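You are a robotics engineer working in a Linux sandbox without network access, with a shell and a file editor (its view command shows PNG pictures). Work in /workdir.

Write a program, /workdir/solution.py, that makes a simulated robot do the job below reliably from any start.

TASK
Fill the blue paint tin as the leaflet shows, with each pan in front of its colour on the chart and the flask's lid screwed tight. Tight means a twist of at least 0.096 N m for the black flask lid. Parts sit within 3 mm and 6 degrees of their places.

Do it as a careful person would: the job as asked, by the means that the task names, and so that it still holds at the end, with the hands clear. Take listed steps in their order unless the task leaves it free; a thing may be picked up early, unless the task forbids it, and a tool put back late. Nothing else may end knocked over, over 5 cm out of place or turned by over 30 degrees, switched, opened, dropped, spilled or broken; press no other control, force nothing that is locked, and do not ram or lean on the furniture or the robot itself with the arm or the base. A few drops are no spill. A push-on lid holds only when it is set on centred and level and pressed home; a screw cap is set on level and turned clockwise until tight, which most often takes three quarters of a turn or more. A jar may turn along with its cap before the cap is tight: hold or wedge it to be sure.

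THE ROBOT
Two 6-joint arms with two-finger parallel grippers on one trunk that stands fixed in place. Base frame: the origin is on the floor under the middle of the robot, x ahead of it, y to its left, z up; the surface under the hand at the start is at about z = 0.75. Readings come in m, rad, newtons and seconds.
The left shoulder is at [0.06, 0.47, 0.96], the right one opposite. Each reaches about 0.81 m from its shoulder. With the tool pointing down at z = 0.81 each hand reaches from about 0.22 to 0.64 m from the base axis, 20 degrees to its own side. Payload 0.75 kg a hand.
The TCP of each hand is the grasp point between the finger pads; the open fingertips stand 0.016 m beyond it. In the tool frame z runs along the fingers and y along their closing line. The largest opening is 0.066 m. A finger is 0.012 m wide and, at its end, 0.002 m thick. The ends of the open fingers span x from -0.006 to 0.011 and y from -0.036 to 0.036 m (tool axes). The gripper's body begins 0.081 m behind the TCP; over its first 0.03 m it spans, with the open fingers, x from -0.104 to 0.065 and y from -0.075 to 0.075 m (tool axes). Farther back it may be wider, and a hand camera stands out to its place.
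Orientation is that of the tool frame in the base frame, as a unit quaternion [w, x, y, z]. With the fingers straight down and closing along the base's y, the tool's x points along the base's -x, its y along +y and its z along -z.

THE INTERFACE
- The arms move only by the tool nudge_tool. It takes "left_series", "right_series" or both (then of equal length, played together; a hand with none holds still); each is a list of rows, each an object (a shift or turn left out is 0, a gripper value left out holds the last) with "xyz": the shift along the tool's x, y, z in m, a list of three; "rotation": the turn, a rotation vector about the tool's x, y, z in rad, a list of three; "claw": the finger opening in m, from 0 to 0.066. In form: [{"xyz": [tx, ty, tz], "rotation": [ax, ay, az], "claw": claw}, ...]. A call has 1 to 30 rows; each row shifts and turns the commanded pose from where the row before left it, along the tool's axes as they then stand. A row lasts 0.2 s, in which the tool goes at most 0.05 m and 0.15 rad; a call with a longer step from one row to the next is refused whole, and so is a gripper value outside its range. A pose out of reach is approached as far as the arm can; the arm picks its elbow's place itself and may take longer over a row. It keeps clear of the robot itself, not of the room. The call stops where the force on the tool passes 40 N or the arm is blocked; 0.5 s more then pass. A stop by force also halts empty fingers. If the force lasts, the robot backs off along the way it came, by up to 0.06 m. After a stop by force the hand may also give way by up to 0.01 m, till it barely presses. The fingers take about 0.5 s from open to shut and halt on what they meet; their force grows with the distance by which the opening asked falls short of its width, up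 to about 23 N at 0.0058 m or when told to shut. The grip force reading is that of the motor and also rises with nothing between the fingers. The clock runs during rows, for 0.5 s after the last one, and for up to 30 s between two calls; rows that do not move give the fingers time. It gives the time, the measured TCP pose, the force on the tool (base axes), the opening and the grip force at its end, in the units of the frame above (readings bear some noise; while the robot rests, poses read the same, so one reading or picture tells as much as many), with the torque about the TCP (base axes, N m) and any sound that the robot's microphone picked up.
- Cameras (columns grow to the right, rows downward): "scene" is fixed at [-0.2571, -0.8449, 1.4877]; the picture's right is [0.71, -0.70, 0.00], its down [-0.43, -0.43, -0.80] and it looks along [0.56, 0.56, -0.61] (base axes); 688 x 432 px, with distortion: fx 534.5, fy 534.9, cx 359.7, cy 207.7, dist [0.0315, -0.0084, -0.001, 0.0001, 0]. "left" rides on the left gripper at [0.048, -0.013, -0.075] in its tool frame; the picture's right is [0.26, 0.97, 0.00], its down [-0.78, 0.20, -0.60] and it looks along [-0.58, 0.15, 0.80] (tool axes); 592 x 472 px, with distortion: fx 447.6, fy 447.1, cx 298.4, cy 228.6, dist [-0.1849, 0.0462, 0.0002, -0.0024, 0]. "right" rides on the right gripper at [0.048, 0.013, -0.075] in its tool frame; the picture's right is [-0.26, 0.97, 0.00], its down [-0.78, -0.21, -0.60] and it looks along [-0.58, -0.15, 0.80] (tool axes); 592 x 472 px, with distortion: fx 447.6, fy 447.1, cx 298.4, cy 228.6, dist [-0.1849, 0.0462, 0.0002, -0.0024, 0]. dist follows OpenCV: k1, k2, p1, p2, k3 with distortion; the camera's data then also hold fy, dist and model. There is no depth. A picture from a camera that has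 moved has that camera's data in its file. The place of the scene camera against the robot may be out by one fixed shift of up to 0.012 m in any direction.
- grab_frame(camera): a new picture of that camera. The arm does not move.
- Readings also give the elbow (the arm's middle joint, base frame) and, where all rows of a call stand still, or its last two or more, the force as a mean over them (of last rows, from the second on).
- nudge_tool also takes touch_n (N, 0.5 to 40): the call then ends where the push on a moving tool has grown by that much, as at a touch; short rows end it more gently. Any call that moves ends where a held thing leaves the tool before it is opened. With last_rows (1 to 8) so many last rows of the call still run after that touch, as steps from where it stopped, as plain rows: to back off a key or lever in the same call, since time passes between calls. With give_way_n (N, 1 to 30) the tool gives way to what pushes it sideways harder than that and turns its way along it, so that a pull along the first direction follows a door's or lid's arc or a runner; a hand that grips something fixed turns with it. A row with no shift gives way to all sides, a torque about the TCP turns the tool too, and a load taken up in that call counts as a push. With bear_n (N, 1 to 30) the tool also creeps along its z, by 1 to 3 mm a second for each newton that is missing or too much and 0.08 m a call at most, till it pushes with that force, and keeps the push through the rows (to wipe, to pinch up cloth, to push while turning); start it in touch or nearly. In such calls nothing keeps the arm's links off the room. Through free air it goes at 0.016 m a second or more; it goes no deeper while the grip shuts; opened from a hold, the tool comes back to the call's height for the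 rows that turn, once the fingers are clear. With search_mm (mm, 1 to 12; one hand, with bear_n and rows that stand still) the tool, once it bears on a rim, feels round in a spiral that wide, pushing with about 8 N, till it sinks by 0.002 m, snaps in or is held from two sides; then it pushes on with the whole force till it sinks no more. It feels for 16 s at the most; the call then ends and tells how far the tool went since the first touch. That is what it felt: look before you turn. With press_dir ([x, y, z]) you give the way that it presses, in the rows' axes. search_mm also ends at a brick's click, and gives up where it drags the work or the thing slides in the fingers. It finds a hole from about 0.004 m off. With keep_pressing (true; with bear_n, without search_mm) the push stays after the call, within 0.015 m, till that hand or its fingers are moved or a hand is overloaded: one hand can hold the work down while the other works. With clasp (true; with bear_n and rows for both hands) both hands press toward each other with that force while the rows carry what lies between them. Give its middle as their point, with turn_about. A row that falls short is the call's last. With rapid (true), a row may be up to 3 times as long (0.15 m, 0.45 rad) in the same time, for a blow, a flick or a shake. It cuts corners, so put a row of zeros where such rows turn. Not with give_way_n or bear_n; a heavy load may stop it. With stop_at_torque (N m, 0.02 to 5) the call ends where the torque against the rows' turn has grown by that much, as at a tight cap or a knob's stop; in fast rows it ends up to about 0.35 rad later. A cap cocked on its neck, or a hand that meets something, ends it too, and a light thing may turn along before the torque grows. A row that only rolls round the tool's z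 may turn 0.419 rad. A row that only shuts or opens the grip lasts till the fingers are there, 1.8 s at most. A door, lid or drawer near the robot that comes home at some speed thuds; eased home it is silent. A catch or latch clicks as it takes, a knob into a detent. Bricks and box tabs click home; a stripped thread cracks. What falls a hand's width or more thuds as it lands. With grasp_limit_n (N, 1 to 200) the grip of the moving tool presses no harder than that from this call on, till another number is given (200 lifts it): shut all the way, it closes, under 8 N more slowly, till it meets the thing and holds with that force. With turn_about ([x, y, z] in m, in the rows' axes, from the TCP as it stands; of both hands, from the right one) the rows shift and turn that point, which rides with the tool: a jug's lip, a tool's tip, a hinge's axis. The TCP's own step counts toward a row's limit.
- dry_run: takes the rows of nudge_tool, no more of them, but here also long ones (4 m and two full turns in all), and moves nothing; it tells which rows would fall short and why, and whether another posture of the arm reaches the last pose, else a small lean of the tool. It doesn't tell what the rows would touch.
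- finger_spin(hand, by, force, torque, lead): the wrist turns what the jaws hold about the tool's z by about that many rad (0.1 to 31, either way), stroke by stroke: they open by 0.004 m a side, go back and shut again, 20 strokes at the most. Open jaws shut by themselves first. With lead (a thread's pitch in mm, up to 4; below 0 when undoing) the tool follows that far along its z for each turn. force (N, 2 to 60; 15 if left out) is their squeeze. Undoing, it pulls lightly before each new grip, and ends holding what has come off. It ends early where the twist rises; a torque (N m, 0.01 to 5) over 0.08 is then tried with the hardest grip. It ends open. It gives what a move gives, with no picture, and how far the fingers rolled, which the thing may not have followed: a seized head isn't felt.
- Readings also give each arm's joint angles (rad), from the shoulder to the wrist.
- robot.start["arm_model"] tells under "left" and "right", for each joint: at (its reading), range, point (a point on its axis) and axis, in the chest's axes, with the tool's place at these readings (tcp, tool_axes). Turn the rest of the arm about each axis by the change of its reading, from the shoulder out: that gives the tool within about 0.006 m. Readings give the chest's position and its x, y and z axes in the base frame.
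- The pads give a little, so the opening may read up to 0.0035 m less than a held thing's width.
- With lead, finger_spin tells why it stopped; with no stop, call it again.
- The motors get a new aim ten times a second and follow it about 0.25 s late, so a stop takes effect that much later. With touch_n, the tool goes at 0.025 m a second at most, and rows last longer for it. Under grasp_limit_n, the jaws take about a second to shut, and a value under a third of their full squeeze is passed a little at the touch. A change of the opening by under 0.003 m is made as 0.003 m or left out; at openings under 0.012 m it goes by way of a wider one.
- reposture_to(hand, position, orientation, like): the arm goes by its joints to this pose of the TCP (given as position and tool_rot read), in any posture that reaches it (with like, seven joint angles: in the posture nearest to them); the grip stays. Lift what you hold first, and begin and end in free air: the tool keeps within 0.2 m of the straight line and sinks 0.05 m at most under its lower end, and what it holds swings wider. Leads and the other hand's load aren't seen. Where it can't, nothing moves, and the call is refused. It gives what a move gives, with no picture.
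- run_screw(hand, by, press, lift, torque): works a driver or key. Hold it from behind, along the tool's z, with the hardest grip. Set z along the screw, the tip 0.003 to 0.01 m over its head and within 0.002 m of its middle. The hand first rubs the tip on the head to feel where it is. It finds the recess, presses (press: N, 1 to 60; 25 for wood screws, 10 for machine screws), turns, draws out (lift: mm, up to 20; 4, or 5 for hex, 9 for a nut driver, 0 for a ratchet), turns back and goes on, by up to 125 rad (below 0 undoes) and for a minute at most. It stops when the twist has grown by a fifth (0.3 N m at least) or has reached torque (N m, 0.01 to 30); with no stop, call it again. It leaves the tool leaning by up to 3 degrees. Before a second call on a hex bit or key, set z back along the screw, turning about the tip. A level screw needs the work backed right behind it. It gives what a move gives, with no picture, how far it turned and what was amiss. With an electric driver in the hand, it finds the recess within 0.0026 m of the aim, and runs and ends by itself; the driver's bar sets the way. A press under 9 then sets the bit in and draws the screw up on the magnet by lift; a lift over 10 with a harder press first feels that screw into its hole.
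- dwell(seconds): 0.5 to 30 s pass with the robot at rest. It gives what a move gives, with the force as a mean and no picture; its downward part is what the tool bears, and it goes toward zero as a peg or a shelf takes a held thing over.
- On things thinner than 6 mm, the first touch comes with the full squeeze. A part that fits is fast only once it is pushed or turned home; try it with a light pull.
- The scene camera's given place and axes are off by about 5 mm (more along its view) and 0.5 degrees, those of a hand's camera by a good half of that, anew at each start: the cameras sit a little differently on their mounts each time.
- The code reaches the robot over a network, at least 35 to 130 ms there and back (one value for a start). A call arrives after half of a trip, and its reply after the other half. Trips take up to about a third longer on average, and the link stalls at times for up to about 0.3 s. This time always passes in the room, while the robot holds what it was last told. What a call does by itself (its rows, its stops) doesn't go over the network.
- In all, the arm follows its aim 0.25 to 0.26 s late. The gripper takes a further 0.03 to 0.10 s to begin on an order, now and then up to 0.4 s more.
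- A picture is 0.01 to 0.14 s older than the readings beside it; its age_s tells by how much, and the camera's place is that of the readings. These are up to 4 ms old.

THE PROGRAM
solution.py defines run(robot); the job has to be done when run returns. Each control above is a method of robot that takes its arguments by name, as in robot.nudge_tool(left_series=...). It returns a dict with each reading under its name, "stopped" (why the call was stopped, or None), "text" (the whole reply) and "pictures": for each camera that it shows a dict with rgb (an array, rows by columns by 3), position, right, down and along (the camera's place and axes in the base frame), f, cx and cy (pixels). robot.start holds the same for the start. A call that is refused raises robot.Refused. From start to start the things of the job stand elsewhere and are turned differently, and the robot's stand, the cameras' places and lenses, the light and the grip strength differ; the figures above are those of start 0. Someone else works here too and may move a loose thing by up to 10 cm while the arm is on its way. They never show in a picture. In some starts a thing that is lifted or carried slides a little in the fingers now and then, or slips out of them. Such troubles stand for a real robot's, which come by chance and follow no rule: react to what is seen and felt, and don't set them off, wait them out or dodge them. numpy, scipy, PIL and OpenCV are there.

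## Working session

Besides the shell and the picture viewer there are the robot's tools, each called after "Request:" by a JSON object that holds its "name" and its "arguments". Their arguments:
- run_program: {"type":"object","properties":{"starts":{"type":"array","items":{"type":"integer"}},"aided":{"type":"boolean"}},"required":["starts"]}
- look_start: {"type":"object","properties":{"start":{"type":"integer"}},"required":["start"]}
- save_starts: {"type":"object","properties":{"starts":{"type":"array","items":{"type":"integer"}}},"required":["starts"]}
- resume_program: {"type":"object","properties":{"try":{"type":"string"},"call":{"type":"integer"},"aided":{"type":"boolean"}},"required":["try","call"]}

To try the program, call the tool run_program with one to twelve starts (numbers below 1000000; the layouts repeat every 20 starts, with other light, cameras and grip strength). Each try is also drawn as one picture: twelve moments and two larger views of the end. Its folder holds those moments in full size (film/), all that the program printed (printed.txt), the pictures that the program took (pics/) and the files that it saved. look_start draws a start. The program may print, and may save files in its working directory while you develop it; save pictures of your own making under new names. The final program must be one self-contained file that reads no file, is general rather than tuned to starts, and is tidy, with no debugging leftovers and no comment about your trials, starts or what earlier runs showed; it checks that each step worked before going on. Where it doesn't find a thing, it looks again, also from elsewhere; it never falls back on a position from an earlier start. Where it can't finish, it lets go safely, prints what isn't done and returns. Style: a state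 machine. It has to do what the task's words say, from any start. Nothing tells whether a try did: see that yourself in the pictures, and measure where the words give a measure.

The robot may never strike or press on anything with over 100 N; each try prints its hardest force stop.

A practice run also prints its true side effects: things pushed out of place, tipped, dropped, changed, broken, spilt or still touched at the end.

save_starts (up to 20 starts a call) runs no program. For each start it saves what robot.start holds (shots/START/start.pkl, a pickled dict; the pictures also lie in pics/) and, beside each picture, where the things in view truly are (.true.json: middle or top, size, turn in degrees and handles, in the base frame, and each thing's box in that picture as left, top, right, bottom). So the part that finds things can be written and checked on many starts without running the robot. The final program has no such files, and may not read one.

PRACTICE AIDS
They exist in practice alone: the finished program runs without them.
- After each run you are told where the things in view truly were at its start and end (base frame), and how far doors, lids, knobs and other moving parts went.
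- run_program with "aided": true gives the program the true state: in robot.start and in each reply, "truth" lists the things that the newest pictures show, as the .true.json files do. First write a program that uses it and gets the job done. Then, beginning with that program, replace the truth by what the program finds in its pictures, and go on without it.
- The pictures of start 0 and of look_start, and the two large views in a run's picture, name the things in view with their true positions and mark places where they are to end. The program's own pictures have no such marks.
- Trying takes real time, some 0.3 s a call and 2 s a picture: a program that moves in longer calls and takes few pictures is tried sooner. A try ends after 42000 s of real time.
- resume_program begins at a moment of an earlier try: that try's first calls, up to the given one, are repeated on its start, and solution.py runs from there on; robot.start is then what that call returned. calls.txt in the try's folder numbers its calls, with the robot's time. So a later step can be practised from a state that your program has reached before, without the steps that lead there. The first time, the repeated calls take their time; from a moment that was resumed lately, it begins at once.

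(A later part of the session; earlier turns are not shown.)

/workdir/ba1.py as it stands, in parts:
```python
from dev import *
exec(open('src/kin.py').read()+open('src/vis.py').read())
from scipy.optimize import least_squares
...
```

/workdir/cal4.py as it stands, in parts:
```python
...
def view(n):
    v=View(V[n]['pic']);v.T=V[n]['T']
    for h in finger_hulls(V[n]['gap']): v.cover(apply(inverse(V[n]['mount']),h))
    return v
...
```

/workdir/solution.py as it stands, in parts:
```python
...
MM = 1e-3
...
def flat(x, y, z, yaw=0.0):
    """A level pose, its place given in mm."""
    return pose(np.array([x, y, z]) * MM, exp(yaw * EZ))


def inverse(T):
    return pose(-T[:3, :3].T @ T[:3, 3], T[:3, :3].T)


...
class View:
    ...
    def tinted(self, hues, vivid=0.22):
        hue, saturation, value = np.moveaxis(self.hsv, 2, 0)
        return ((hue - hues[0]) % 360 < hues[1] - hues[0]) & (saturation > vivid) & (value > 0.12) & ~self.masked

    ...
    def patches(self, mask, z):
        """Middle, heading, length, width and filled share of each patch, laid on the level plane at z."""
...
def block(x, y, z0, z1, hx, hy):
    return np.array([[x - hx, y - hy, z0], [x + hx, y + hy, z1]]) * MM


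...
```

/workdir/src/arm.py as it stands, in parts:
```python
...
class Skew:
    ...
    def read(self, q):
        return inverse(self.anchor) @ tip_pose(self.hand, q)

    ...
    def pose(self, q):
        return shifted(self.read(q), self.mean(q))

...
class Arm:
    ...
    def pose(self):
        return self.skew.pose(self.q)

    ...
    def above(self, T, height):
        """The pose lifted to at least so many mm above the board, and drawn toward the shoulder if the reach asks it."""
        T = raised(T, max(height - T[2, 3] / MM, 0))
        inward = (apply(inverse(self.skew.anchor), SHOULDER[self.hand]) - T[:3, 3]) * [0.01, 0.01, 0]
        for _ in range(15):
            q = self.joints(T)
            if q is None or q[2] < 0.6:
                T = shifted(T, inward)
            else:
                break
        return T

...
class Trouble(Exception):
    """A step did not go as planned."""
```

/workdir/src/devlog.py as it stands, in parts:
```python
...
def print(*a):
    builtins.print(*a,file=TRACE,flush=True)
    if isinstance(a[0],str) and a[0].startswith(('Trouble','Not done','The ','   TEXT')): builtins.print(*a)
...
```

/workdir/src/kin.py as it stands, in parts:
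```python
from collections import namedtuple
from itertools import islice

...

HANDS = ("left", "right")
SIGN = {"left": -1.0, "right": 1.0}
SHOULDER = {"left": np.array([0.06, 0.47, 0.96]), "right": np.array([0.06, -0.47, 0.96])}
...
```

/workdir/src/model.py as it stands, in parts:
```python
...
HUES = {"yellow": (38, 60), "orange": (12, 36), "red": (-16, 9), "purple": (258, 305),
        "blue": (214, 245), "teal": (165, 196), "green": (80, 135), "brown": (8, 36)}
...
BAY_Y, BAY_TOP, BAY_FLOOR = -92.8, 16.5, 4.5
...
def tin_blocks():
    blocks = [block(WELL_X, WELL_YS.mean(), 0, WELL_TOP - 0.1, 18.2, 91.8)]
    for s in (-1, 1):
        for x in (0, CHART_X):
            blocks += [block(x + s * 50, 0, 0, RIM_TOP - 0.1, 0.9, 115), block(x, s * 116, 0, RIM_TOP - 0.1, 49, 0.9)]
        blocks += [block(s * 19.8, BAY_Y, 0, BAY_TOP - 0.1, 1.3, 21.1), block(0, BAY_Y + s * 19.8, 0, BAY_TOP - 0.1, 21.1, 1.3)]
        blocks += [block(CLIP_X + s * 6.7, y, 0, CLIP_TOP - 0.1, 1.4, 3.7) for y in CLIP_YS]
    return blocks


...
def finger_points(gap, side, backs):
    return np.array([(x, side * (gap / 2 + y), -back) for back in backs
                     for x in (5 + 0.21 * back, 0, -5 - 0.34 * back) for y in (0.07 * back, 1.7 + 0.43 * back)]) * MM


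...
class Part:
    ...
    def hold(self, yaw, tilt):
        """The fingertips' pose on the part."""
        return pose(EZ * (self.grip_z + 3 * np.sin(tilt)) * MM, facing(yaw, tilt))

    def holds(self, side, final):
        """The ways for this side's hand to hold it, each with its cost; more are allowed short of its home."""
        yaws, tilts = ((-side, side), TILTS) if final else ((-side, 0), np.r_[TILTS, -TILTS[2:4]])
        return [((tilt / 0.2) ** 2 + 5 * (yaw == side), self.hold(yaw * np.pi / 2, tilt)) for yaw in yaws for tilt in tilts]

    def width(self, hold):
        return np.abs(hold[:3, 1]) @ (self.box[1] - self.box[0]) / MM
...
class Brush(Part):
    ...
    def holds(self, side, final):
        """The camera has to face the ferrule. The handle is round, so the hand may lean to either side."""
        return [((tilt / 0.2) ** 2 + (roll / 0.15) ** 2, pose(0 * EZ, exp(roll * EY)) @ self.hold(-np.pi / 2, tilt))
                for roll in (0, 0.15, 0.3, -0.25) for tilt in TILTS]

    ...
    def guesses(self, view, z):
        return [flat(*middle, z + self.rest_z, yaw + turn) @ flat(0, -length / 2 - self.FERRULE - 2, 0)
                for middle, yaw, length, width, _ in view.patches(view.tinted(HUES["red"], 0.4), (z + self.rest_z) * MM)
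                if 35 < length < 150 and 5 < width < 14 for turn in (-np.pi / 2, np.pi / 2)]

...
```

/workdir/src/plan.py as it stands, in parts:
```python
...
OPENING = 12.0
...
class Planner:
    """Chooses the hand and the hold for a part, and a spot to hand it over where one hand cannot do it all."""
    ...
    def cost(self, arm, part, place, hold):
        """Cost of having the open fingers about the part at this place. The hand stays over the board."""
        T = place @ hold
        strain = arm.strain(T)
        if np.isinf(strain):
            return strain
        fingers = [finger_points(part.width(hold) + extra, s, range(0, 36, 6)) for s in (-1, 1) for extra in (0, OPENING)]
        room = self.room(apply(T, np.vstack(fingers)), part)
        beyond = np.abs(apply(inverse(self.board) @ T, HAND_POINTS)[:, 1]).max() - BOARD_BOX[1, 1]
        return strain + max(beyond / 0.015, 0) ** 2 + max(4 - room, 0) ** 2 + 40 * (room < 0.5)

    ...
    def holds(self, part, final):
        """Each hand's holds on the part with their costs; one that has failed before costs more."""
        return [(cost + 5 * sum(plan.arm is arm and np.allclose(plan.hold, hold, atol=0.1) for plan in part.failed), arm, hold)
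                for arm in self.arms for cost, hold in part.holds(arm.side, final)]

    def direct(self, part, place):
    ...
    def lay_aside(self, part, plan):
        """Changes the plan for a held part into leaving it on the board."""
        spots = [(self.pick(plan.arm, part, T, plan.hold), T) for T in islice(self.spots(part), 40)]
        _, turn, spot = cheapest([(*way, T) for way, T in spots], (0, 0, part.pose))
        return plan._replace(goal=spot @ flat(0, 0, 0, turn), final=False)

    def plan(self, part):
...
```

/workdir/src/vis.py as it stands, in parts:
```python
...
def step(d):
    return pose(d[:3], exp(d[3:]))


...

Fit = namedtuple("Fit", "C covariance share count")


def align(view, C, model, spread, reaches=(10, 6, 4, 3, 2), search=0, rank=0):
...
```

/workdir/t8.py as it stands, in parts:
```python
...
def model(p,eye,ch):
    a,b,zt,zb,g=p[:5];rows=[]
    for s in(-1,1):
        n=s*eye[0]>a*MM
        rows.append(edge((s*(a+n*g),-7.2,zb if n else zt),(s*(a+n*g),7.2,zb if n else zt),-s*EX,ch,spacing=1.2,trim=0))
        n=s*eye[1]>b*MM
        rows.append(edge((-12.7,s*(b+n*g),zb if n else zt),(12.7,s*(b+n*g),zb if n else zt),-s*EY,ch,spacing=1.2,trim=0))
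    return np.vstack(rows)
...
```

```bash
cd /workdir && sed -n 1,380p src/job.py
```

```text
PARK = {"left": (0.28, 0.42, 1.08), "right": (0.24, -0.38, 1.08)}
TIN_LOOKS = ((0.45, 0.06, 0), (0.38, 0, -0.4), (0.52, 0.14, 0), (0.38, 0.18, 0.3), (0.48, -0.04, -0.6), (0.3, 0.08, 0))
SAFE, CARRY = 60.0, 47.0
ENTRY_OFFSET = 1.8
NO_FORCE = np.zeros((1, 3))
TIGHT = 0.096


def swung(T, point, by):
    """The hand's pose turned about its wrist so that the point moves sideways by so much."""
    wrist = apply(T, -TIP[:3, 3] - HAND * EZ)
    spoke = point - wrist
    by = by - EZ * (by @ spoke) / spoke[2]
    return pose(wrist, exp(np.cross(spoke, by) / (spoke @ spoke))) @ pose(-wrist) @ T


class Job:
    """The state machine: each state does one step, checks it and returns the next state."""

    def __init__(self, robot):
        self.robot = robot
        self.arms = [Arm(robot, hand) for hand in HANDS]
        self.parts, self.board = [], np.eye(4)
        self.arm, self.part, self.plan, self.held = self.arms[0], None, None, None

    def run(self):
        state = self.prepare
        while state:
            try:
                state = state()
            except (Trouble, self.robot.Refused) as trouble:
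                print("Trouble:", trouble)
                state = None if state == self.finish else self.recover if self.part else self.finish

    # Moving between the work and the waiting places

    def waiting_pose(self, arm, y=None):
        x, park_y, z = PARK[arm.hand]
        return inverse(arm.skew.anchor) @ pose([x, park_y if y is None else y, z], facing())

    def gate(self, arm):
        return self.waiting_pose(arm, arm.skew.anchor[1, 3] + arm.side * 0.18)

    def park(self, arm):
        if not arm.parked:
            arm.move(arm.above(arm.pose(), SAFE), self.gate(arm), self.waiting_pose(arm), pace=35)
            arm.parked = True

    def engage(self, arm):
        for other in self.arms:
            if other is not arm:
                self.park(other)
        if arm.parked:
            arm.move(self.gate(arm), pace=35)
        arm.parked, self.arm = False, arm

    # Looking

    def look(self):
        """Takes a picture and corrects the arm's pose by the tin in it; view.anchored tells whether it could."""
        arm, view = self.arm, self.arm.picture()
        bare = view.masked
        for part in self.parts:
            if part.done or (part is self.part and self.held is not None):
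                T = part.pose if part.done else arm.pose() @ self.held
                view.cover(apply(inverse(view.T) @ T, part.hull()), 3)
        fit = follow_tin(arm, view) if arm.skew.samples else None
        if fit is None:
            fit = find_tin(view)
            if fit is not None:
                self.place_tin(level(view.T @ fit.C))
        if fit is not None:
            T = inverse(fit.C) @ inverse(arm.mount)
            B = lever(T[:3, 3])
            arm.skew.learn(arm.q, T, B @ fit.covariance @ B.T * 2)
        view.T, view.masked, view.anchored = arm.pose() @ arm.mount, bare, fit is not None
        return view

    def place_tin(self, found):
        """Takes note of the tin's being found afresh at this pose in the axes used so far."""
        if not self.arm.skew.samples:
            anchor = self.arm.skew.anchor @ found
            for arm in self.arms:
                if not arm.skew.samples:
                    arm.skew.anchor = anchor
        elif np.linalg.norm(found[:2, 3]) > 0.015 or abs(heading(found)) > 0.1:
            change = inverse(flat(*found[:2, 3] / MM, 0, heading(found)))
            self.board = change @ self.board
            for arm in self.arms:
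                arm.skew.rebase(change)
            for part in self.parts:
                if part.pose is not None and not part.done:
                    part.pose = change @ part.pose

    def look_at(self, arm, target, yaw, away):
        T = arm.viewpoint(target, yaw, away)
        if T is None:
            return None
        self.engage(arm)
        arm.travel(T, SAFE, claw=WIDEST if self.held is None else None)
        return self.look()

    def seek_tin(self, arm):
        """Looks from above, from one place after another, until the tin is in the picture."""
        for x, y, yaw in TIN_LOOKS:
            target = apply(inverse(arm.skew.anchor), [x, y, BOARD_GUESS * MM]) / MM
            view = self.look_at(arm, target, yaw * arm.side, 380)
            if view and view.anchored:
                return
        raise Trouble("the paint tin was not found")

    def note_parts(self, view, heights=(0,)):
        """Notes where the picture shows the parts that are still loose; returns those that it shows."""
        seen = []
        for part in self.parts:
            T = None if part.done else find_part(view, part, heights if part is self.part else (0,))
            if T is not None and distance(apply(inverse(self.board), T[None, :3, 3]), BOARD_BOX) < 0.1:
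                part.pose = level(T if part.pose is None else part.nearest_turn(T, part.pose))
                seen.append(part)
        return seen

    def see_held(self):
        """Looks at the part in the fingers and at the tin below; returns the part's pose."""
        arm, part = self.arm, self.part
        if not self.holding():
            raise Trouble(f"the {part.name} has left the fingers")
        view = self.look()
        if self.plan.final and not view.anchored:
            self.seek_tin(arm)
            raise Trouble("the tin was not seen where it had been")
        B, guess = block_diag(self.held[:3, :3].T, self.held[:3, :3].T), arm.pose() @ self.pinched(self.held)
        spreads = [B @ np.diag([0.003, 0.0002, slide, 0.004, turn, 0.004]) ** 2 @ B.T for slide, turn in part.slides]
        T, _ = part.fit_either(view, guess, *zip(spreads, (16, 28)))
        if T is not None:
            self.held = inverse(arm.pose()) @ T
        return arm.pose() @ self.held

    def holding(self):
        return self.held is not None and abs(self.arm.gap + 1 - self.part.width(self.plan.hold)) < 3

    def pinched(self, held):
        """The nearest pose in the fingers that the two flat pads allow."""
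        return step(unstep(held @ self.plan.hold) * [1, 0, 1, 0, 1, 0]) @ inverse(self.plan.hold)

    def take_hold(self, T):
        """Shuts the fingers on the part, which lies at T."""
        self.arm.grip(0)
        self.held = self.pinched(inverse(self.arm.pose()) @ T)
        if not self.holding():
            raise Trouble(f"the fingers missed the {self.part.name}")

    def touch(self):
        for arm in self.arms:
            arm.skew.touches += 1

    # States

    def prepare(self):
        """Calibrates the hand cameras and clears the space over the table."""
        for arm in reversed(self.arms):
            known, waiting = arm.find_mount(View(self.robot.start["pictures"][arm.hand])), self.waiting_pose(arm)
            arm.move(arm.above(arm.pose(), waiting[2, 3] / MM - 30), waiting, claw=WIDEST)
            arm.parked = True
            for y in (0.3, 0.2, 0.1):
                if not known:
                    arm.move(self.waiting_pose(arm, arm.side * y))
                    known = arm.find_mount(arm.picture())
                    arm.move(self.waiting_pose(arm))
        return self.locate_tin

    def locate_tin(self):
        """Finds the tin and reads from its chart which pan belongs in which well."""
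        arm, colours = self.arms[0], None
        self.seek_tin(arm)
        for yaw, y in ((-0.7, 20), (-1.3, 0), (0, 0), (-0.4, -40), (-1.0, 50)):
            if colours is None:
                view = self.look_at(arm, (70, y, 0), yaw, 260)
                colours = read_chart(view) if view and view.anchored else None
        if colours is None:
            raise Trouble("the colour chart could not be read")
        self.parts = [Pan(colour, y) for colour, y in zip(colours, WELL_YS)]
        self.parts += [Brush("brush", flat(CLIP_X, np.mean(CLIP_YS), CLIP_SEAT + 4.5)),
                       Flask("flask", flat(0, BAY_Y, BAY_FLOOR)), Lid()]
        return self.survey

    def survey(self):
        """Each hand takes its bearings from the tin and looks over its end of the board."""
        for arm in self.arms:
            for y, yaw, away in ((30, 0.8, 270), (70, 0.5, 240), (0, 1.2, 240), (60, 1.2, 300), (0, 0.3, 330)):
                view = None if arm.skew.samples else self.look_at(arm, (50, arm.side * y, 0), -arm.side * yaw, away)
                if view and view.anchored:
                    self.note_parts(view)
            view = self.look_at(arm, (50, arm.side * 190, 0), -arm.side * 0.3, 260)
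            if view:
                self.note_parts(view)
        return self.choose

    def choose(self):
        """Takes the next part in the leaflet's order and plans its way."""
        self.part, self.plan = next((part for part in self.parts if not part.done), None), None
        if self.part is None:
            return self.inspect
        if self.part.troubles > 10:
            return self.finish
        if self.part.pose is None:
            return self.search
        self.plan = Planner(self.arms, self.parts, self.board).plan(self.part)
        self.part.pose = self.part.pose @ flat(0, 0, 0, self.plan.turn)
        return self.pick

    def search(self):
        """Looks for the part where it was last, then all over the board."""
        part = self.part
        places = [(x, y) for y in (190, -190, 0, 260, -250, 90, -90) for x in (0, 110)]
        if part.hint is not None:
            places = sorted(places + [tuple(part.hint)], key=lambda place: np.linalg.norm(place - part.hint))
        for turn in (0.3, 0.9):
            for x, y in places:
                for arm in sorted(self.arms, key=lambda arm: -arm.side * y):
                    view = self.look_at(arm, (x, y, 0), -arm.side * turn * (y > -220), 220)
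                    if view:
                        break
                if view and part in self.note_parts(view, (0, 10, 20)):
                    return self.choose
        print(f"The {part.name} was not found.")
        return self.finish

    def pick(self):
        """Closes in on the part, looking at it on the way, and takes it."""
        arm, part, hold = self.plan.arm, self.part, self.plan.hold
        width, strain = part.width(hold), arm.strain(part.pose @ hold)
        self.engage(arm)
        arm.travel(raised(part.pose @ hold, 42), SAFE - 15, claw=max(width + OPENING, 42))
        for height in (part.box[1, 2] / MM - part.grip_z + 5, 0):
            planned, view = part.pose, self.look()
            T, _ = part.fit_resting(view, planned, [0.004, 0.004, 0.002, 0.02, 0.02, 0.1], 20)
            lost = T is None or not part.confirmed(view, T)
            part.hint, part.pose = planned[:2, 3] / MM, None
            if height or lost:
                self.note_parts(view, (0, 10, 20) if lost else ())
            if not lost:
                part.pose = level(T)
            if part.pose is None:
                raise Trouble(f"the {part.name} is not where it was")
            if lost or np.linalg.norm(difference(T, planned)[:2]) > 0.012 or arm.strain(part.pose @ hold) > strain + 8:
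                part.troubles += 0.5
                return self.choose
            arm.settle(raised(part.pose @ hold, height), 1.2 if height == 0 else 3, pace=10,
                       claw=None if height else width + OPENING)
        self.take_hold(part.pose)
        return self.turn if isinstance(part, Lid) and part.on_neck(part.pose) else self.carry

    def carry(self):
        """Brings the part over its goal."""
        arm, part, plan = self.arm, self.part, self.plan
        goal = part.leaning(arm.side, ENTRY_OFFSET, 0) if plan.final and isinstance(part, Block) else plan.goal
        under = -part.box[0, 2] / MM
        over = (52 if isinstance(part, Lid) else 39 + under) - goal[2, 3] / MM
        arm.travel(raised(goal, over) @ inverse(self.held), CARRY + under + part.grip_z)
        self.see_held()
        if not plan.final:
            return self.set_down
        return self.insert if isinstance(part, Block) else self.lay_in if isinstance(part, Brush) else self.cap

    def set_down(self):
        """Leaves the part on the board for the next hold."""
        arm, goal = self.arm, self.plan.goal
        arm.move(raised(goal, 5) @ inverse(self.held), pace=10)
        self.see_held()
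        arm.move(raised(goal, -0.3) @ inverse(self.held), pace=3, forces=NO_FORCE)
        return self.release

    def insert(self):
        """Dips one corner into the recess, slides it against the two walls and lowers the part along them."""
        arm, part = self.arm, self.part
        toward = np.array([-1, arm.side, 0])
        low = part.box[1] * toward
        nook = apply(part.leaning(arm.side, 0, 0), low)
        for wider, farther in ((0, 1.3), (0, 1.6), (0.7, 1.3), (0, 2.2), (1.2, 1.8)):
            entry = ENTRY_OFFSET + wider
            arm.settle(part.leaning(arm.side, entry, -3) @ inverse(self.held), 1.5, pace=8)
            self.see_held()
            for depth in (2.0, 3.5):
                arm.move(part.leaning(arm.side, entry, depth) @ inverse(self.held), pace=2, forces=NO_FORCE)
                corner = apply(arm.pose() @ self.held, low)
                if corner[2] < nook[2] - 0.8 * MM:
                    break
            slid = swung(arm.pose(), corner, nook - corner + toward * farther * MM)
            sunk = raised(slid, (nook - apply(slid @ self.held, low))[2] / MM - 6.5)
            rocked = [turned(sunk, corner, yaw) for yaw in (0.015, -0.015, 0)]
            arm.move(slid, sunk, *rocked, pace=1.5, forces=[0.3 * toward] * 5)
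            self.touch()
            off = difference(self.see_held(), part.home) / MM
            if off[2] < part.rim - part.home[2, 3] / MM - 0.6 and np.hypot(*off[:2]) < 2:
                return self.lower if isinstance(part, Flask) else self.release
        raise Trouble(f"the {part.name} does not go in")

    def lower(self):
        """Straightens the flask in the bay and lowers it to the floor."""
        arm, part = self.arm, self.part
        arm.move(*(raised(part.home, mm) @ inverse(self.held) for mm in (5, 0)), pace=2, forces=np.zeros((2, 3)))
        if difference(self.see_held(), part.home)[2] > 5 * MM:
            raise Trouble("the flask has caught on the bay")
        return self.release

    def lay_in(self):
        """Lays the brush into both clips."""
        arm, part = self.arm, self.part
        arm.settle(raised(part.home, 8) @ inverse(self.held), 0.9, pace=8)
        self.see_held()
        arm.move(raised(part.home, -0.5) @ inverse(self.held), pace=2, forces=NO_FORCE)
        self.touch()
        return self.release

    def cap(self):
        """Sets the lid level on the flask's neck."""
        arm, goal = self.arm, self.plan.goal
        for _ in range(4):
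            arm.settle(raised(goal, 14) @ inverse(self.held), 1.0, pace=8)
            self.see_held()
            arm.move(raised(goal, 2) @ inverse(self.held), pace=2, forces=NO_FORCE)
            self.touch()
            if self.part.on_thread(self.see_held()):
                return self.turn
        raise Trouble("the lid does not go on the neck")

    def turn(self):
        """One clockwise stroke under a light push, in steps that get shorter once the twist rises.

        The lid is tight when the twist has grown well past the measure, or stays past it while the fingers slip.
        """
        arm, lid = self.arm, self.part
        start, angle = heading(arm.pose() @ self.held), 0.0
        while angle < np.pi and len(lid.twists) < 130:
            rising = lid.rises(2).max() > 0.6 * TIGHT
            angle += np.radians(5 if rising else 15)
            height = (arm.pose() @ self.held)[2, 3] / MM
            goal = flat(0, BAY_Y, height - 2, start - angle) @ inverse(self.held)
            if arm.strain(goal) > (4 if angle > STROKE else 1e6):
                return self.regrip
            arm.move(goal, pace=11, forces=[-2.5 * rising * EZ])
            lid.twists.append(arm.twist())
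            lid.tight = lid.rises(2).min() > 1.7 * TIGHT or lid.rises(6).min() > TIGHT
            if lid.tight:
                self.touch()
                return self.release
        return self.regrip if len(lid.twists) < 130 else self.release

    def regrip(self):
        """Opens the fingers, turns the hand back and takes the lid anew."""
        arm, lid, hold = self.arm, self.part, self.plan.hold
        T = raised(lid.home, 1.5) @ flat(0, 0, 0, heading(arm.pose() @ self.held))
        for _ in range(12):
            if arm.strain(T @ flat(0, 0, 0, lid.turns[1]) @ hold) < max(arm.strain(T @ hold), 1.5):
                T = T @ flat(0, 0, 0, lid.turns[1])
        lid.pose, self.held = T, None
        self.touch()
        arm.grip(lid.width(hold) + OPENING)
        arm.move(T @ hold, pace=10)
        self.look()
        if np.linalg.norm(difference(T @ hold, arm.pose())[:3]) > 1.5 * MM:
            arm.settle(T @ hold, 1.5, pace=10)
        self.take_hold(T)
        return self.turn

    def release(self):
        """Lets go, draws back and looks where the part has come to lie."""
        arm, part = self.arm, self.part
        part.pose, self.held = level(arm.pose() @ self.held), None
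        arm.grip(part.width(self.plan.hold) + OPENING - 2)
        arm.move(raised(arm.pose(), 42 if isinstance(part, Brush) else 22))
        if isinstance(part, Brush):
            arm.grip(42)
        lean = 0.1 if isinstance(part, Block) else 0.015
        T, _ = part.fit_resting(self.look(), part.pose, [0.003, 0.003, 0.003, lean, lean, 0.1], 16)
        if T is None:
            raise Trouble(f"the {part.name} is not where it was put")
        part.pose = level(T)
```

```bash
cd /workdir && sed -n '381,$p' src/job.py
```

```text
        part.done = self.plan.final and part.seated(T)
        if self.plan.final and not part.done:
            raise Trouble(f"the {part.name} does not sit in its place")
        return self.choose

    def inspect(self):
        """Looks over the filled tin; a part that none of the pictures shows in its place is taken up again."""
        doubted = [part for part in self.parts if not isinstance(part, Flask)]
        arm = self.arms[0]
        for y, yaw, away in ((0, -0.9, 260), (-50, -0.4, 200), (60, -0.4, 200), (-40, -1.3, 200)):
            view = self.look_at(arm, (10, y, 20), yaw, away) if doubted else None
            for part in list(doubted) if view and view.anchored else ():
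                T, _ = part.fit(view, part.home, [0.003, 0.003, 0.0007, 0.01, 0.01, 0.05], 10)
                if T is not None and part.seated(T):
                    doubted.remove(part)
        for part in doubted:
            part.hint, part.pose, part.done = part.home[:2, 3] / MM, None, False
            part.troubles += 4
        return self.choose if doubted else self.finish

    def recover(self):
        """Frees the hand after a step that went wrong, and starts on the part anew."""
        arm, part = self.arm, self.part
        part.troubles += 1
        if part.troubles > 15:
            return self.finish
        if self.plan:
            part.failed.append(self.plan)
        for each in self.arms:
            each.play.doubt(each.q, 3)
        if self.holding():
            if isinstance(part, Lid) and part.on_neck(arm.pose() @ self.held):
                return self.release
            if len(part.failed) % 3 == 0 or part.troubles > 10:
                self.plan = Planner(self.arms, self.parts, self.board).lay_aside(part, self.plan)
            arm.rise(CARRY)
            return self.carry
        if self.held is not None:
            part.hint, part.pose, self.held = arm.pose()[:2, 3] / MM, None, None
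        if arm.gap < 38:
            arm.grip(arm.gap + OPENING)
        arm.rise(CARRY)
        return self.choose

    def finish(self):
        """Takes the hands clear and tells what is left undone."""
        if self.held is not None:
            self.arm.grip(self.arm.gap + OPENING)
        for part in self.parts:
            if not part.done:
                print(f"Not done: the {part.name}.")
        if not self.parts:
            print("Not done: the whole job.")
        for arm in self.arms:
            self.park(arm)
        return None


def run(robot):
    Job(robot).run()
```

```bash
cd /workdir && cp -r src src_bak27 && python3 - <<'EOF'
import re
def sub(path, old, new):
    s = open(path).read()
    assert s.count(old) == 1, (path, old, s.count(old))
    open(path, "w").write(s.replace(old, new))

sub("src/job.py", """        if T is not None:
            self.held = inverse(arm.pose()) @ T
        return arm.pose() @ self.held
""", """        if T is not None:
            self.held = inverse(arm.pose()) @ T
        elif self.plan.final and part.troubles < 3:
            self.plan = self.planner().lay_aside(part, self.plan)
            raise Trouble(f"the {part.name} is not seen square in the fingers")
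        return arm.pose() @ self.held
""")
sub("src/job.py", "self.plan = Planner(self.arms, self.parts, self.board).plan(self.part)", "self.plan = self.planner().plan(self.part)")
sub("src/job.py", "self.plan = Planner(self.arms, self.parts, self.board).lay_aside(part, self.plan)", "self.plan = self.planner().lay_aside(part, self.plan)")
sub("src/job.py", """    # Moving between the work and the waiting places
""", """    def planner(self):
        return Planner(self.arms, self.parts, self.board)

    # Moving between the work and the waiting places
""")
sub("src/job.py", "except (Trouble, self.robot.Refused) as trouble:", "except (Trouble, self.robot.Refused, np.linalg.LinAlgError) as trouble:")

sub("src/kin.py", "from collections import namedtuple\n", '''"""Fills the paint tin: eight pans in the order of the chart, the brush, the flask, and its lid screwed tight.

The hand cameras see the tin, the fingertips and the held part together, so all moves are made in the tin's axes
and every picture corrects the arm's readings. Job, at the end of the file, is the state machine.
"""
from collections import namedtuple
''')
sub("src/model.py", """        blocks += [block(s * 19.8, BAY_Y, 0, BAY_TOP - 0.1, 1.3, 21.1), block(0, BAY_Y + s * 19.8, 0, BAY_TOP - 0.1, 21.1, 1.3)]
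""", """        blocks += [block(s * 19.8, BAY_Y, 0, BAY_TOP - 0.1, 1.3, 21.1),
                   block(0, BAY_Y + s * 19.8, 0, BAY_TOP - 0.1, 21.1, 1.3)]
""")
sub("src/model.py", """        return [((tilt / 0.2) ** 2 + 5 * (yaw == side), self.hold(yaw * np.pi / 2, tilt)) for yaw in yaws for tilt in tilts]
""", """        return [((tilt / 0.2) ** 2 + 5 * (yaw == side), self.hold(yaw * np.pi / 2, tilt))
                for yaw in yaws for tilt in tilts]
""")
sub("src/model.py", """        return [flat(*middle, z + self.rest_z, yaw + turn) @ flat(0, -length / 2 - self.FERRULE - 2, 0)
                for middle, yaw, length, width, _ in view.patches(view.tinted(HUES["red"], 0.4), (z + self.rest_z) * MM)
""", """        patches = view.patches(view.tinted(HUES["red"], 0.4), (z + self.rest_z) * MM)
        return [flat(*middle, z + self.rest_z, yaw + turn) @ flat(0, -length / 2 - self.FERRULE - 2, 0)
                for middle, yaw, length, width, _ in patches
""")
sub("src/arm.py", '''"""The pose lifted to at least so many mm above the board, and drawn toward the shoulder if the reach asks it."""''',
    '''"""The pose lifted to at least so many mm above the board, drawn toward the shoulder if the reach asks it."""''')
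sub("src/plan.py", """        fingers = [finger_points(part.width(hold) + extra, s, range(0, 36, 6)) for s in (-1, 1) for extra in (0, OPENING)]
""", """        fingers = [finger_points(part.width(hold) + extra, s, range(0, 36, 6))
                   for s in (-1, 1) for extra in (0, OPENING)]
""")
sub("src/plan.py", """        return [(cost + 5 * sum(plan.arm is arm and np.allclose(plan.hold, hold, atol=0.1) for plan in part.failed), arm, hold)
                for arm in self.arms for cost, hold in part.holds(arm.side, final)]
""", """        def failures(arm, hold):
            return sum(plan.arm is arm and np.allclose(plan.hold, hold, atol=0.1) for plan in part.failed)

        return [(cost + 5 * failures(arm, hold), arm, hold)
                for arm in self.arms for cost, hold in part.holds(arm.side, final)]
""")
EOF
./build.sh kin vis model arm find plan job
awk 'length > 120 {print FILENAME": "FNR": "length}' solution.py
python3 - <<'EOF'
import ast, re, collections
src = open('/workdir/solution.py').read()
tree = ast.parse(src)
words = collections.Counter(re.findall(r"[A-Za-z_]\w*", src))
names = set()
for n in ast.walk(tree):
    if isinstance(n, (ast.FunctionDef, ast.ClassDef)): names.add(n.name)
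    if isinstance(n, ast.Name) and isinstance(n.ctx, ast.Store): names.add(n.id)
    if isinstance(n, ast.Attribute) and isinstance(n.ctx, ast.Store): names.add(n.attr)
    if isinstance(n, ast.arg): names.add(n.arg)
print([n for n in names if words[n] < 2])
# attributes stored, never loaded
st = {n.attr for n in ast.walk(tree) if isinstance(n, ast.Attribute) and isinstance(n.ctx, ast.Store)}
ld = {n.attr for n in ast.walk(tree) if isinstance(n, ast.Attribute) and isinstance(n.ctx, ast.Load)}
print(st - ld)
# locals stored never loaded
for f in ast.walk(tree):
    if isinstance(f, ast.FunctionDef):
        s = {n.id for n in ast.walk(f) if isinstance(n, ast.Name) and isinstance(n.ctx, ast.Store)} | {a.arg for a in f.args.args}
        l = {n.id for n in ast.walk(f) if isinstance(n, ast.Name) and isinstance(n.ctx, ast.Load)}
        d = s - l - {"_", "self"}
        if d: print(f.name, d)
EOF
grep -n -B3 -A3 '^MM = \|^NUDGES\|^TIP = \|^def chart_guesses\|^Plan = \|^PARK' solution.py | head -80; cat src/devlog.py
```

```text
1688 solution.py
[]
set()
confirmed {'view', 'T'}
edges {'eye'}
holds {'final', 'side'}
width {'hold'}
100-def facing(yaw=0.0, tilt=0.0):
101-    """Tool axes pointing down, turned by yaw, the fingers leaning away from the camera by tilt."""
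102-    return exp(yaw * EZ) @ exp(-tilt * EY) @ DOWN
103:MM = 1e-3
104-LIGHT, CHROMA, WARM, COOL, VIVID, PALE = range(6)
105-
106-
--
413-    return Fit(C, np.linalg.inv(H), count / len(edges), count)
414-
415-
416:NUDGES = [step(d * 1e-5) for d in np.eye(6)]
417-
418-
419-# Shapes, in mm. The tin's axes: x toward its open lid, the origin on the board under its middle.
--
728-        return value < 0.65 and saturation * value < 0.1 and matched(view, T, self.edges(eye)) > 0.5
729-
730-
731:TIP = flat(4.33, 0, 15.2)
732-STIFFNESS = np.array([40.0, 160.0, 170.0, 30.0, 35.0, 17.0])
733-WIDEST = 66.0
734-BOARD_GUESS = 756.0
--
1059-    """A step did not go as planned."""
1060-
1061-
1062:def chart_guesses(view):
1063-    """Poses of the tin that put its chart on a row of evenly spaced colour patches, the likeliest first."""
1064-    spots = [(middle, k) for k, colour in enumerate(HUES) if colour != "brown"
1065-             for middle, _, length, width, _ in view.patches(view.tinted(HUES[colour]), CHART_Z * MM)
--
1131-    return max(found, key=lambda f: f[0])[1] if found else None
1132-
1133-
1134:Plan = namedtuple("Plan", "cost arm turn hold goal final")
1135-NO_PLAN = Plan(np.inf, None, None, None, None, False)
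1136-OPENING = 12.0
1137-STROKE = np.radians(60)
--
1242-        return best
1243-
1244-
1245:PARK = {"left": (0.28, 0.42, 1.08), "right": (0.24, -0.38, 1.08)}
1246-TIN_LOOKS = ((0.45, 0.06, 0), (0.38, 0, -0.4), (0.52, 0.14, 0), (0.38, 0.18, 0.3), (0.48, -0.04, -0.6), (0.3, 0.08, 0))
1247-SAFE, CARRY = 60.0, 47.0
1248-ENTRY_OFFSET = 1.8


import pickle, time, builtins, traceback
TRACE=open('trace.txt','w')
def print(*a):
    builtins.print(*a,file=TRACE,flush=True)
    if isinstance(a[0],str) and a[0].startswith(('Trouble','Not done','The ','   TEXT')): builtins.print(*a)
np.set_printoptions(precision=1,suppress=True,linewidth=200)
LOG=[];NCALL=[0]
def fmt(T): return None if T is None else np.r_[T[:3,3]/MM,np.degrees(log(T[:3,:3]))]
_take=Arm.take
_send=Arm.send
def send(self,aims,**k):
    q0=self.q.copy()
    try: _send(self,aims,**k)
    finally:
        LOG.append(dict(h=self.hand,q0=q0,q=self.q.copy(),aims=np.array(aims),r={a:b for a,b in self.reply.items() if a!='pictures'},k=k,play=self.play.state.copy(),pose=self.pose()))
        t=self.reply['text']
        if self.reply['stopped'] or 'hear' in t or 'sound' in t or 'thud' in t or 'click' in t or 'crack' in t: print('   TEXT',[l for l in t.split('\n') if not l.startswith(('left_','right_','chest'))])
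Arm.send=send
_learn=Play.learn
def learn(self,aim,q,way):
    LOG[-1]['learn']=(q-aim,way,0,tip_jacobian(self.hand,q));E=_learn(self,aim,q,way);LOG[-1]['E']=E;return E
Play.learn=learn
_move=Arm.move
def move(self,*goals,**k):
    _move(self,*goals,**k);LOG[-1]['goal']=goals[-1];LOG[-1]['forces']=k.get('forces')
    if k.get('pace',25)<=10: print('     move',k.get('pace'),difference(self.pose(),goals[-1])*1000,'q3 %.2f'%self.q[2])
Arm.move=move
_look=Job.look
def look(self):
    T0=self.arm.pose();v=_look(self);NCALL[0]+=1
    print('   look',NCALL[0],self.arm.hand,v.anchored,difference(self.arm.pose(),T0)*1000,'t',self.arm.reply['t'])
    LOG.append(dict(h=self.arm.hand,q=self.arm.q.copy(),T=v.T,mount=self.arm.mount,gap=self.arm.gap,held=self.held,part=self.part and self.part.name,anchor=self.arm.skew.anchor,anchored=v.anchored))
    return v
Job.look=look
_fit=Part.fit
def fit(self,view,T,spread,search):
    r=_fit(self,view,T,spread,search)
    if search!=10 or spread[2] is not None and np.ndim(spread)==1 and spread[2]==0.0007: print('     fit',self.name,round(r[1],2),fmt(r[0]))
    return r
Part.fit=fit
_note=Job.note_parts
def note(self,view,heights=(0,)):
    s=_note(self,view,heights);print('     seen',[(p.name,(p.pose[:3,3]/MM).round().astype(int).tolist()) for p in s]);return s
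Job.note_parts=note
def traced(name):
    f=getattr(Job,name)
    def g(self):
        if name not in('choose',): print(name.upper(),self.part and self.part.name)
        r=f(self)
        if name=='choose' and r==self.pick:
            p=self.plan;print('PLAN',self.part.name,p.arm.hand,'cost %.1f'%p.cost,'tilt %.0f'%np.degrees(np.arccos(-p.hold[2,2])),'final' if p.final else fmt(p.goal))
        if name=='pick' and self.held is not None: print('     gap',self.arm.gap,'held',fmt(self.plan.hold@self.held))
        if name=='turn': print('     twists',np.round(np.array(self.part.twists[-14:])*100),len(self.part.twists),fmt(self.arm.pose()@self.held))
        if name=='locate_tin': print('     anchor',fmt(self.arms[0].skew.anchor))
        return r
    setattr(Job,name,g)
for n in 'prepare locate_tin survey choose search pick carry set_down insert lower lay_in cap release recover finish turn regrip inspect'.split():
    if hasattr(Job,n): traced(n)
def run(robot):
    job=Job(robot)
    try: job.run()
    finally:
        pickle.dump(LOG,open('log.pkl','wb'))
        state=dict(parts=[(type(p).__name__,{**p.__dict__,'failed':[]}) for p in job.parts],arms=[dict(skew=a.skew.__dict__,play=a.play.__dict__,command=a.command,mount=a.mount,parked=a.parked) for a in job.arms],held=job.held,plan=job.plan and job.plan._replace(arm=job.plan.arm.hand)._asdict())
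        pickle.dump(state,open('state.pkl','wb'))
```

```bash
cd /workdir && python3 - <<'EOF'
def sub(path, old, new):
    s = open(path).read()
    assert s.count(old) == 1, (path, old, s.count(old))
    open(path, "w").write(s.replace(old, new))
def head(path, text):
    s = open(path).read().lstrip("\n")
    open(path, "w").write("\n\n" + text + "\n\n" + s)

sub("src/kin.py", 'HANDS = ("left", "right")\n', '# Kinematics of the arms, as their readings give them\n\nHANDS = ("left", "right")\n')
head("src/vis.py", "# Poses, pictures, and the fitting of outlines to them")
sub("src/vis.py", "\n\nNUDGES = [step(d * 1e-5) for d in np.eye(6)]\n", "")
sub("src/vis.py", 'Fit = namedtuple("Fit", "C covariance share count")\n', 'Fit = namedtuple("Fit", "C covariance share count")\nNUDGES = [step(d * 1e-5) for d in np.eye(6)]\n')
sub("src/model.py", "# Shapes, in mm. The tin's axes: x toward its open lid, the origin on the board under its middle.\n",
    "# Shapes, in mm. The tin's axes: x toward its open lid, the origin on the board under its middle\n\n")
head("src/arm.py", "# The arms as they truly move")
head("src/find.py", "# Finding the tin, its chart and the loose parts")
head("src/plan.py", "# Choosing hands and holds")
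head("src/job.py", "# The job")
EOF
./build.sh kin vis model arm find plan job && grep -n -B3 -A2 '^# ' solution.py | head -80; grep -n 'open(\|pickle\|truth' solution.py; cp solution.py final_a.py
```

```text
1701 solution.py
12-from scipy.optimize import linear_sum_assignment
13-from scipy.spatial.transform import Rotation
14-
15:# Kinematics of the arms, as their readings give them
16-
17-HANDS = ("left", "right")
--
104-    return exp(yaw * EZ) @ exp(-tilt * EY) @ DOWN
105-
106-
107:# Poses, pictures, and the fitting of outlines to them
108-
109-MM = 1e-3
--
420-    return Fit(C, np.linalg.inv(H), count / len(edges), count)
421-
422-
423:# Shapes, in mm. The tin's axes: x toward its open lid, the origin on the board under its middle
424-
425-HUES = {"yellow": (38, 60), "orange": (12, 36), "red": (-16, 9), "purple": (258, 305),
--
733-        return value < 0.65 and saturation * value < 0.1 and matched(view, T, self.edges(eye)) > 0.5
734-
735-
736:# The arms as they truly move
737-
738-TIP = flat(4.33, 0, 15.2)
--
1066-    """A step did not go as planned."""
1067-
1068-
1069:# Finding the tin, its chart and the loose parts
1070-
1071-def chart_guesses(view):
--
1140-    return max(found, key=lambda f: f[0])[1] if found else None
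1141-
1142-
1143:# Choosing hands and holds
1144-
1145-Plan = namedtuple("Plan", "cost arm turn hold goal final")
--
1253-        return best
1254-
1255-
1256:# The job
1257-
1258-PARK = {"left": (0.28, 0.42, 1.08), "right": (0.24, -0.38, 1.08)}
```

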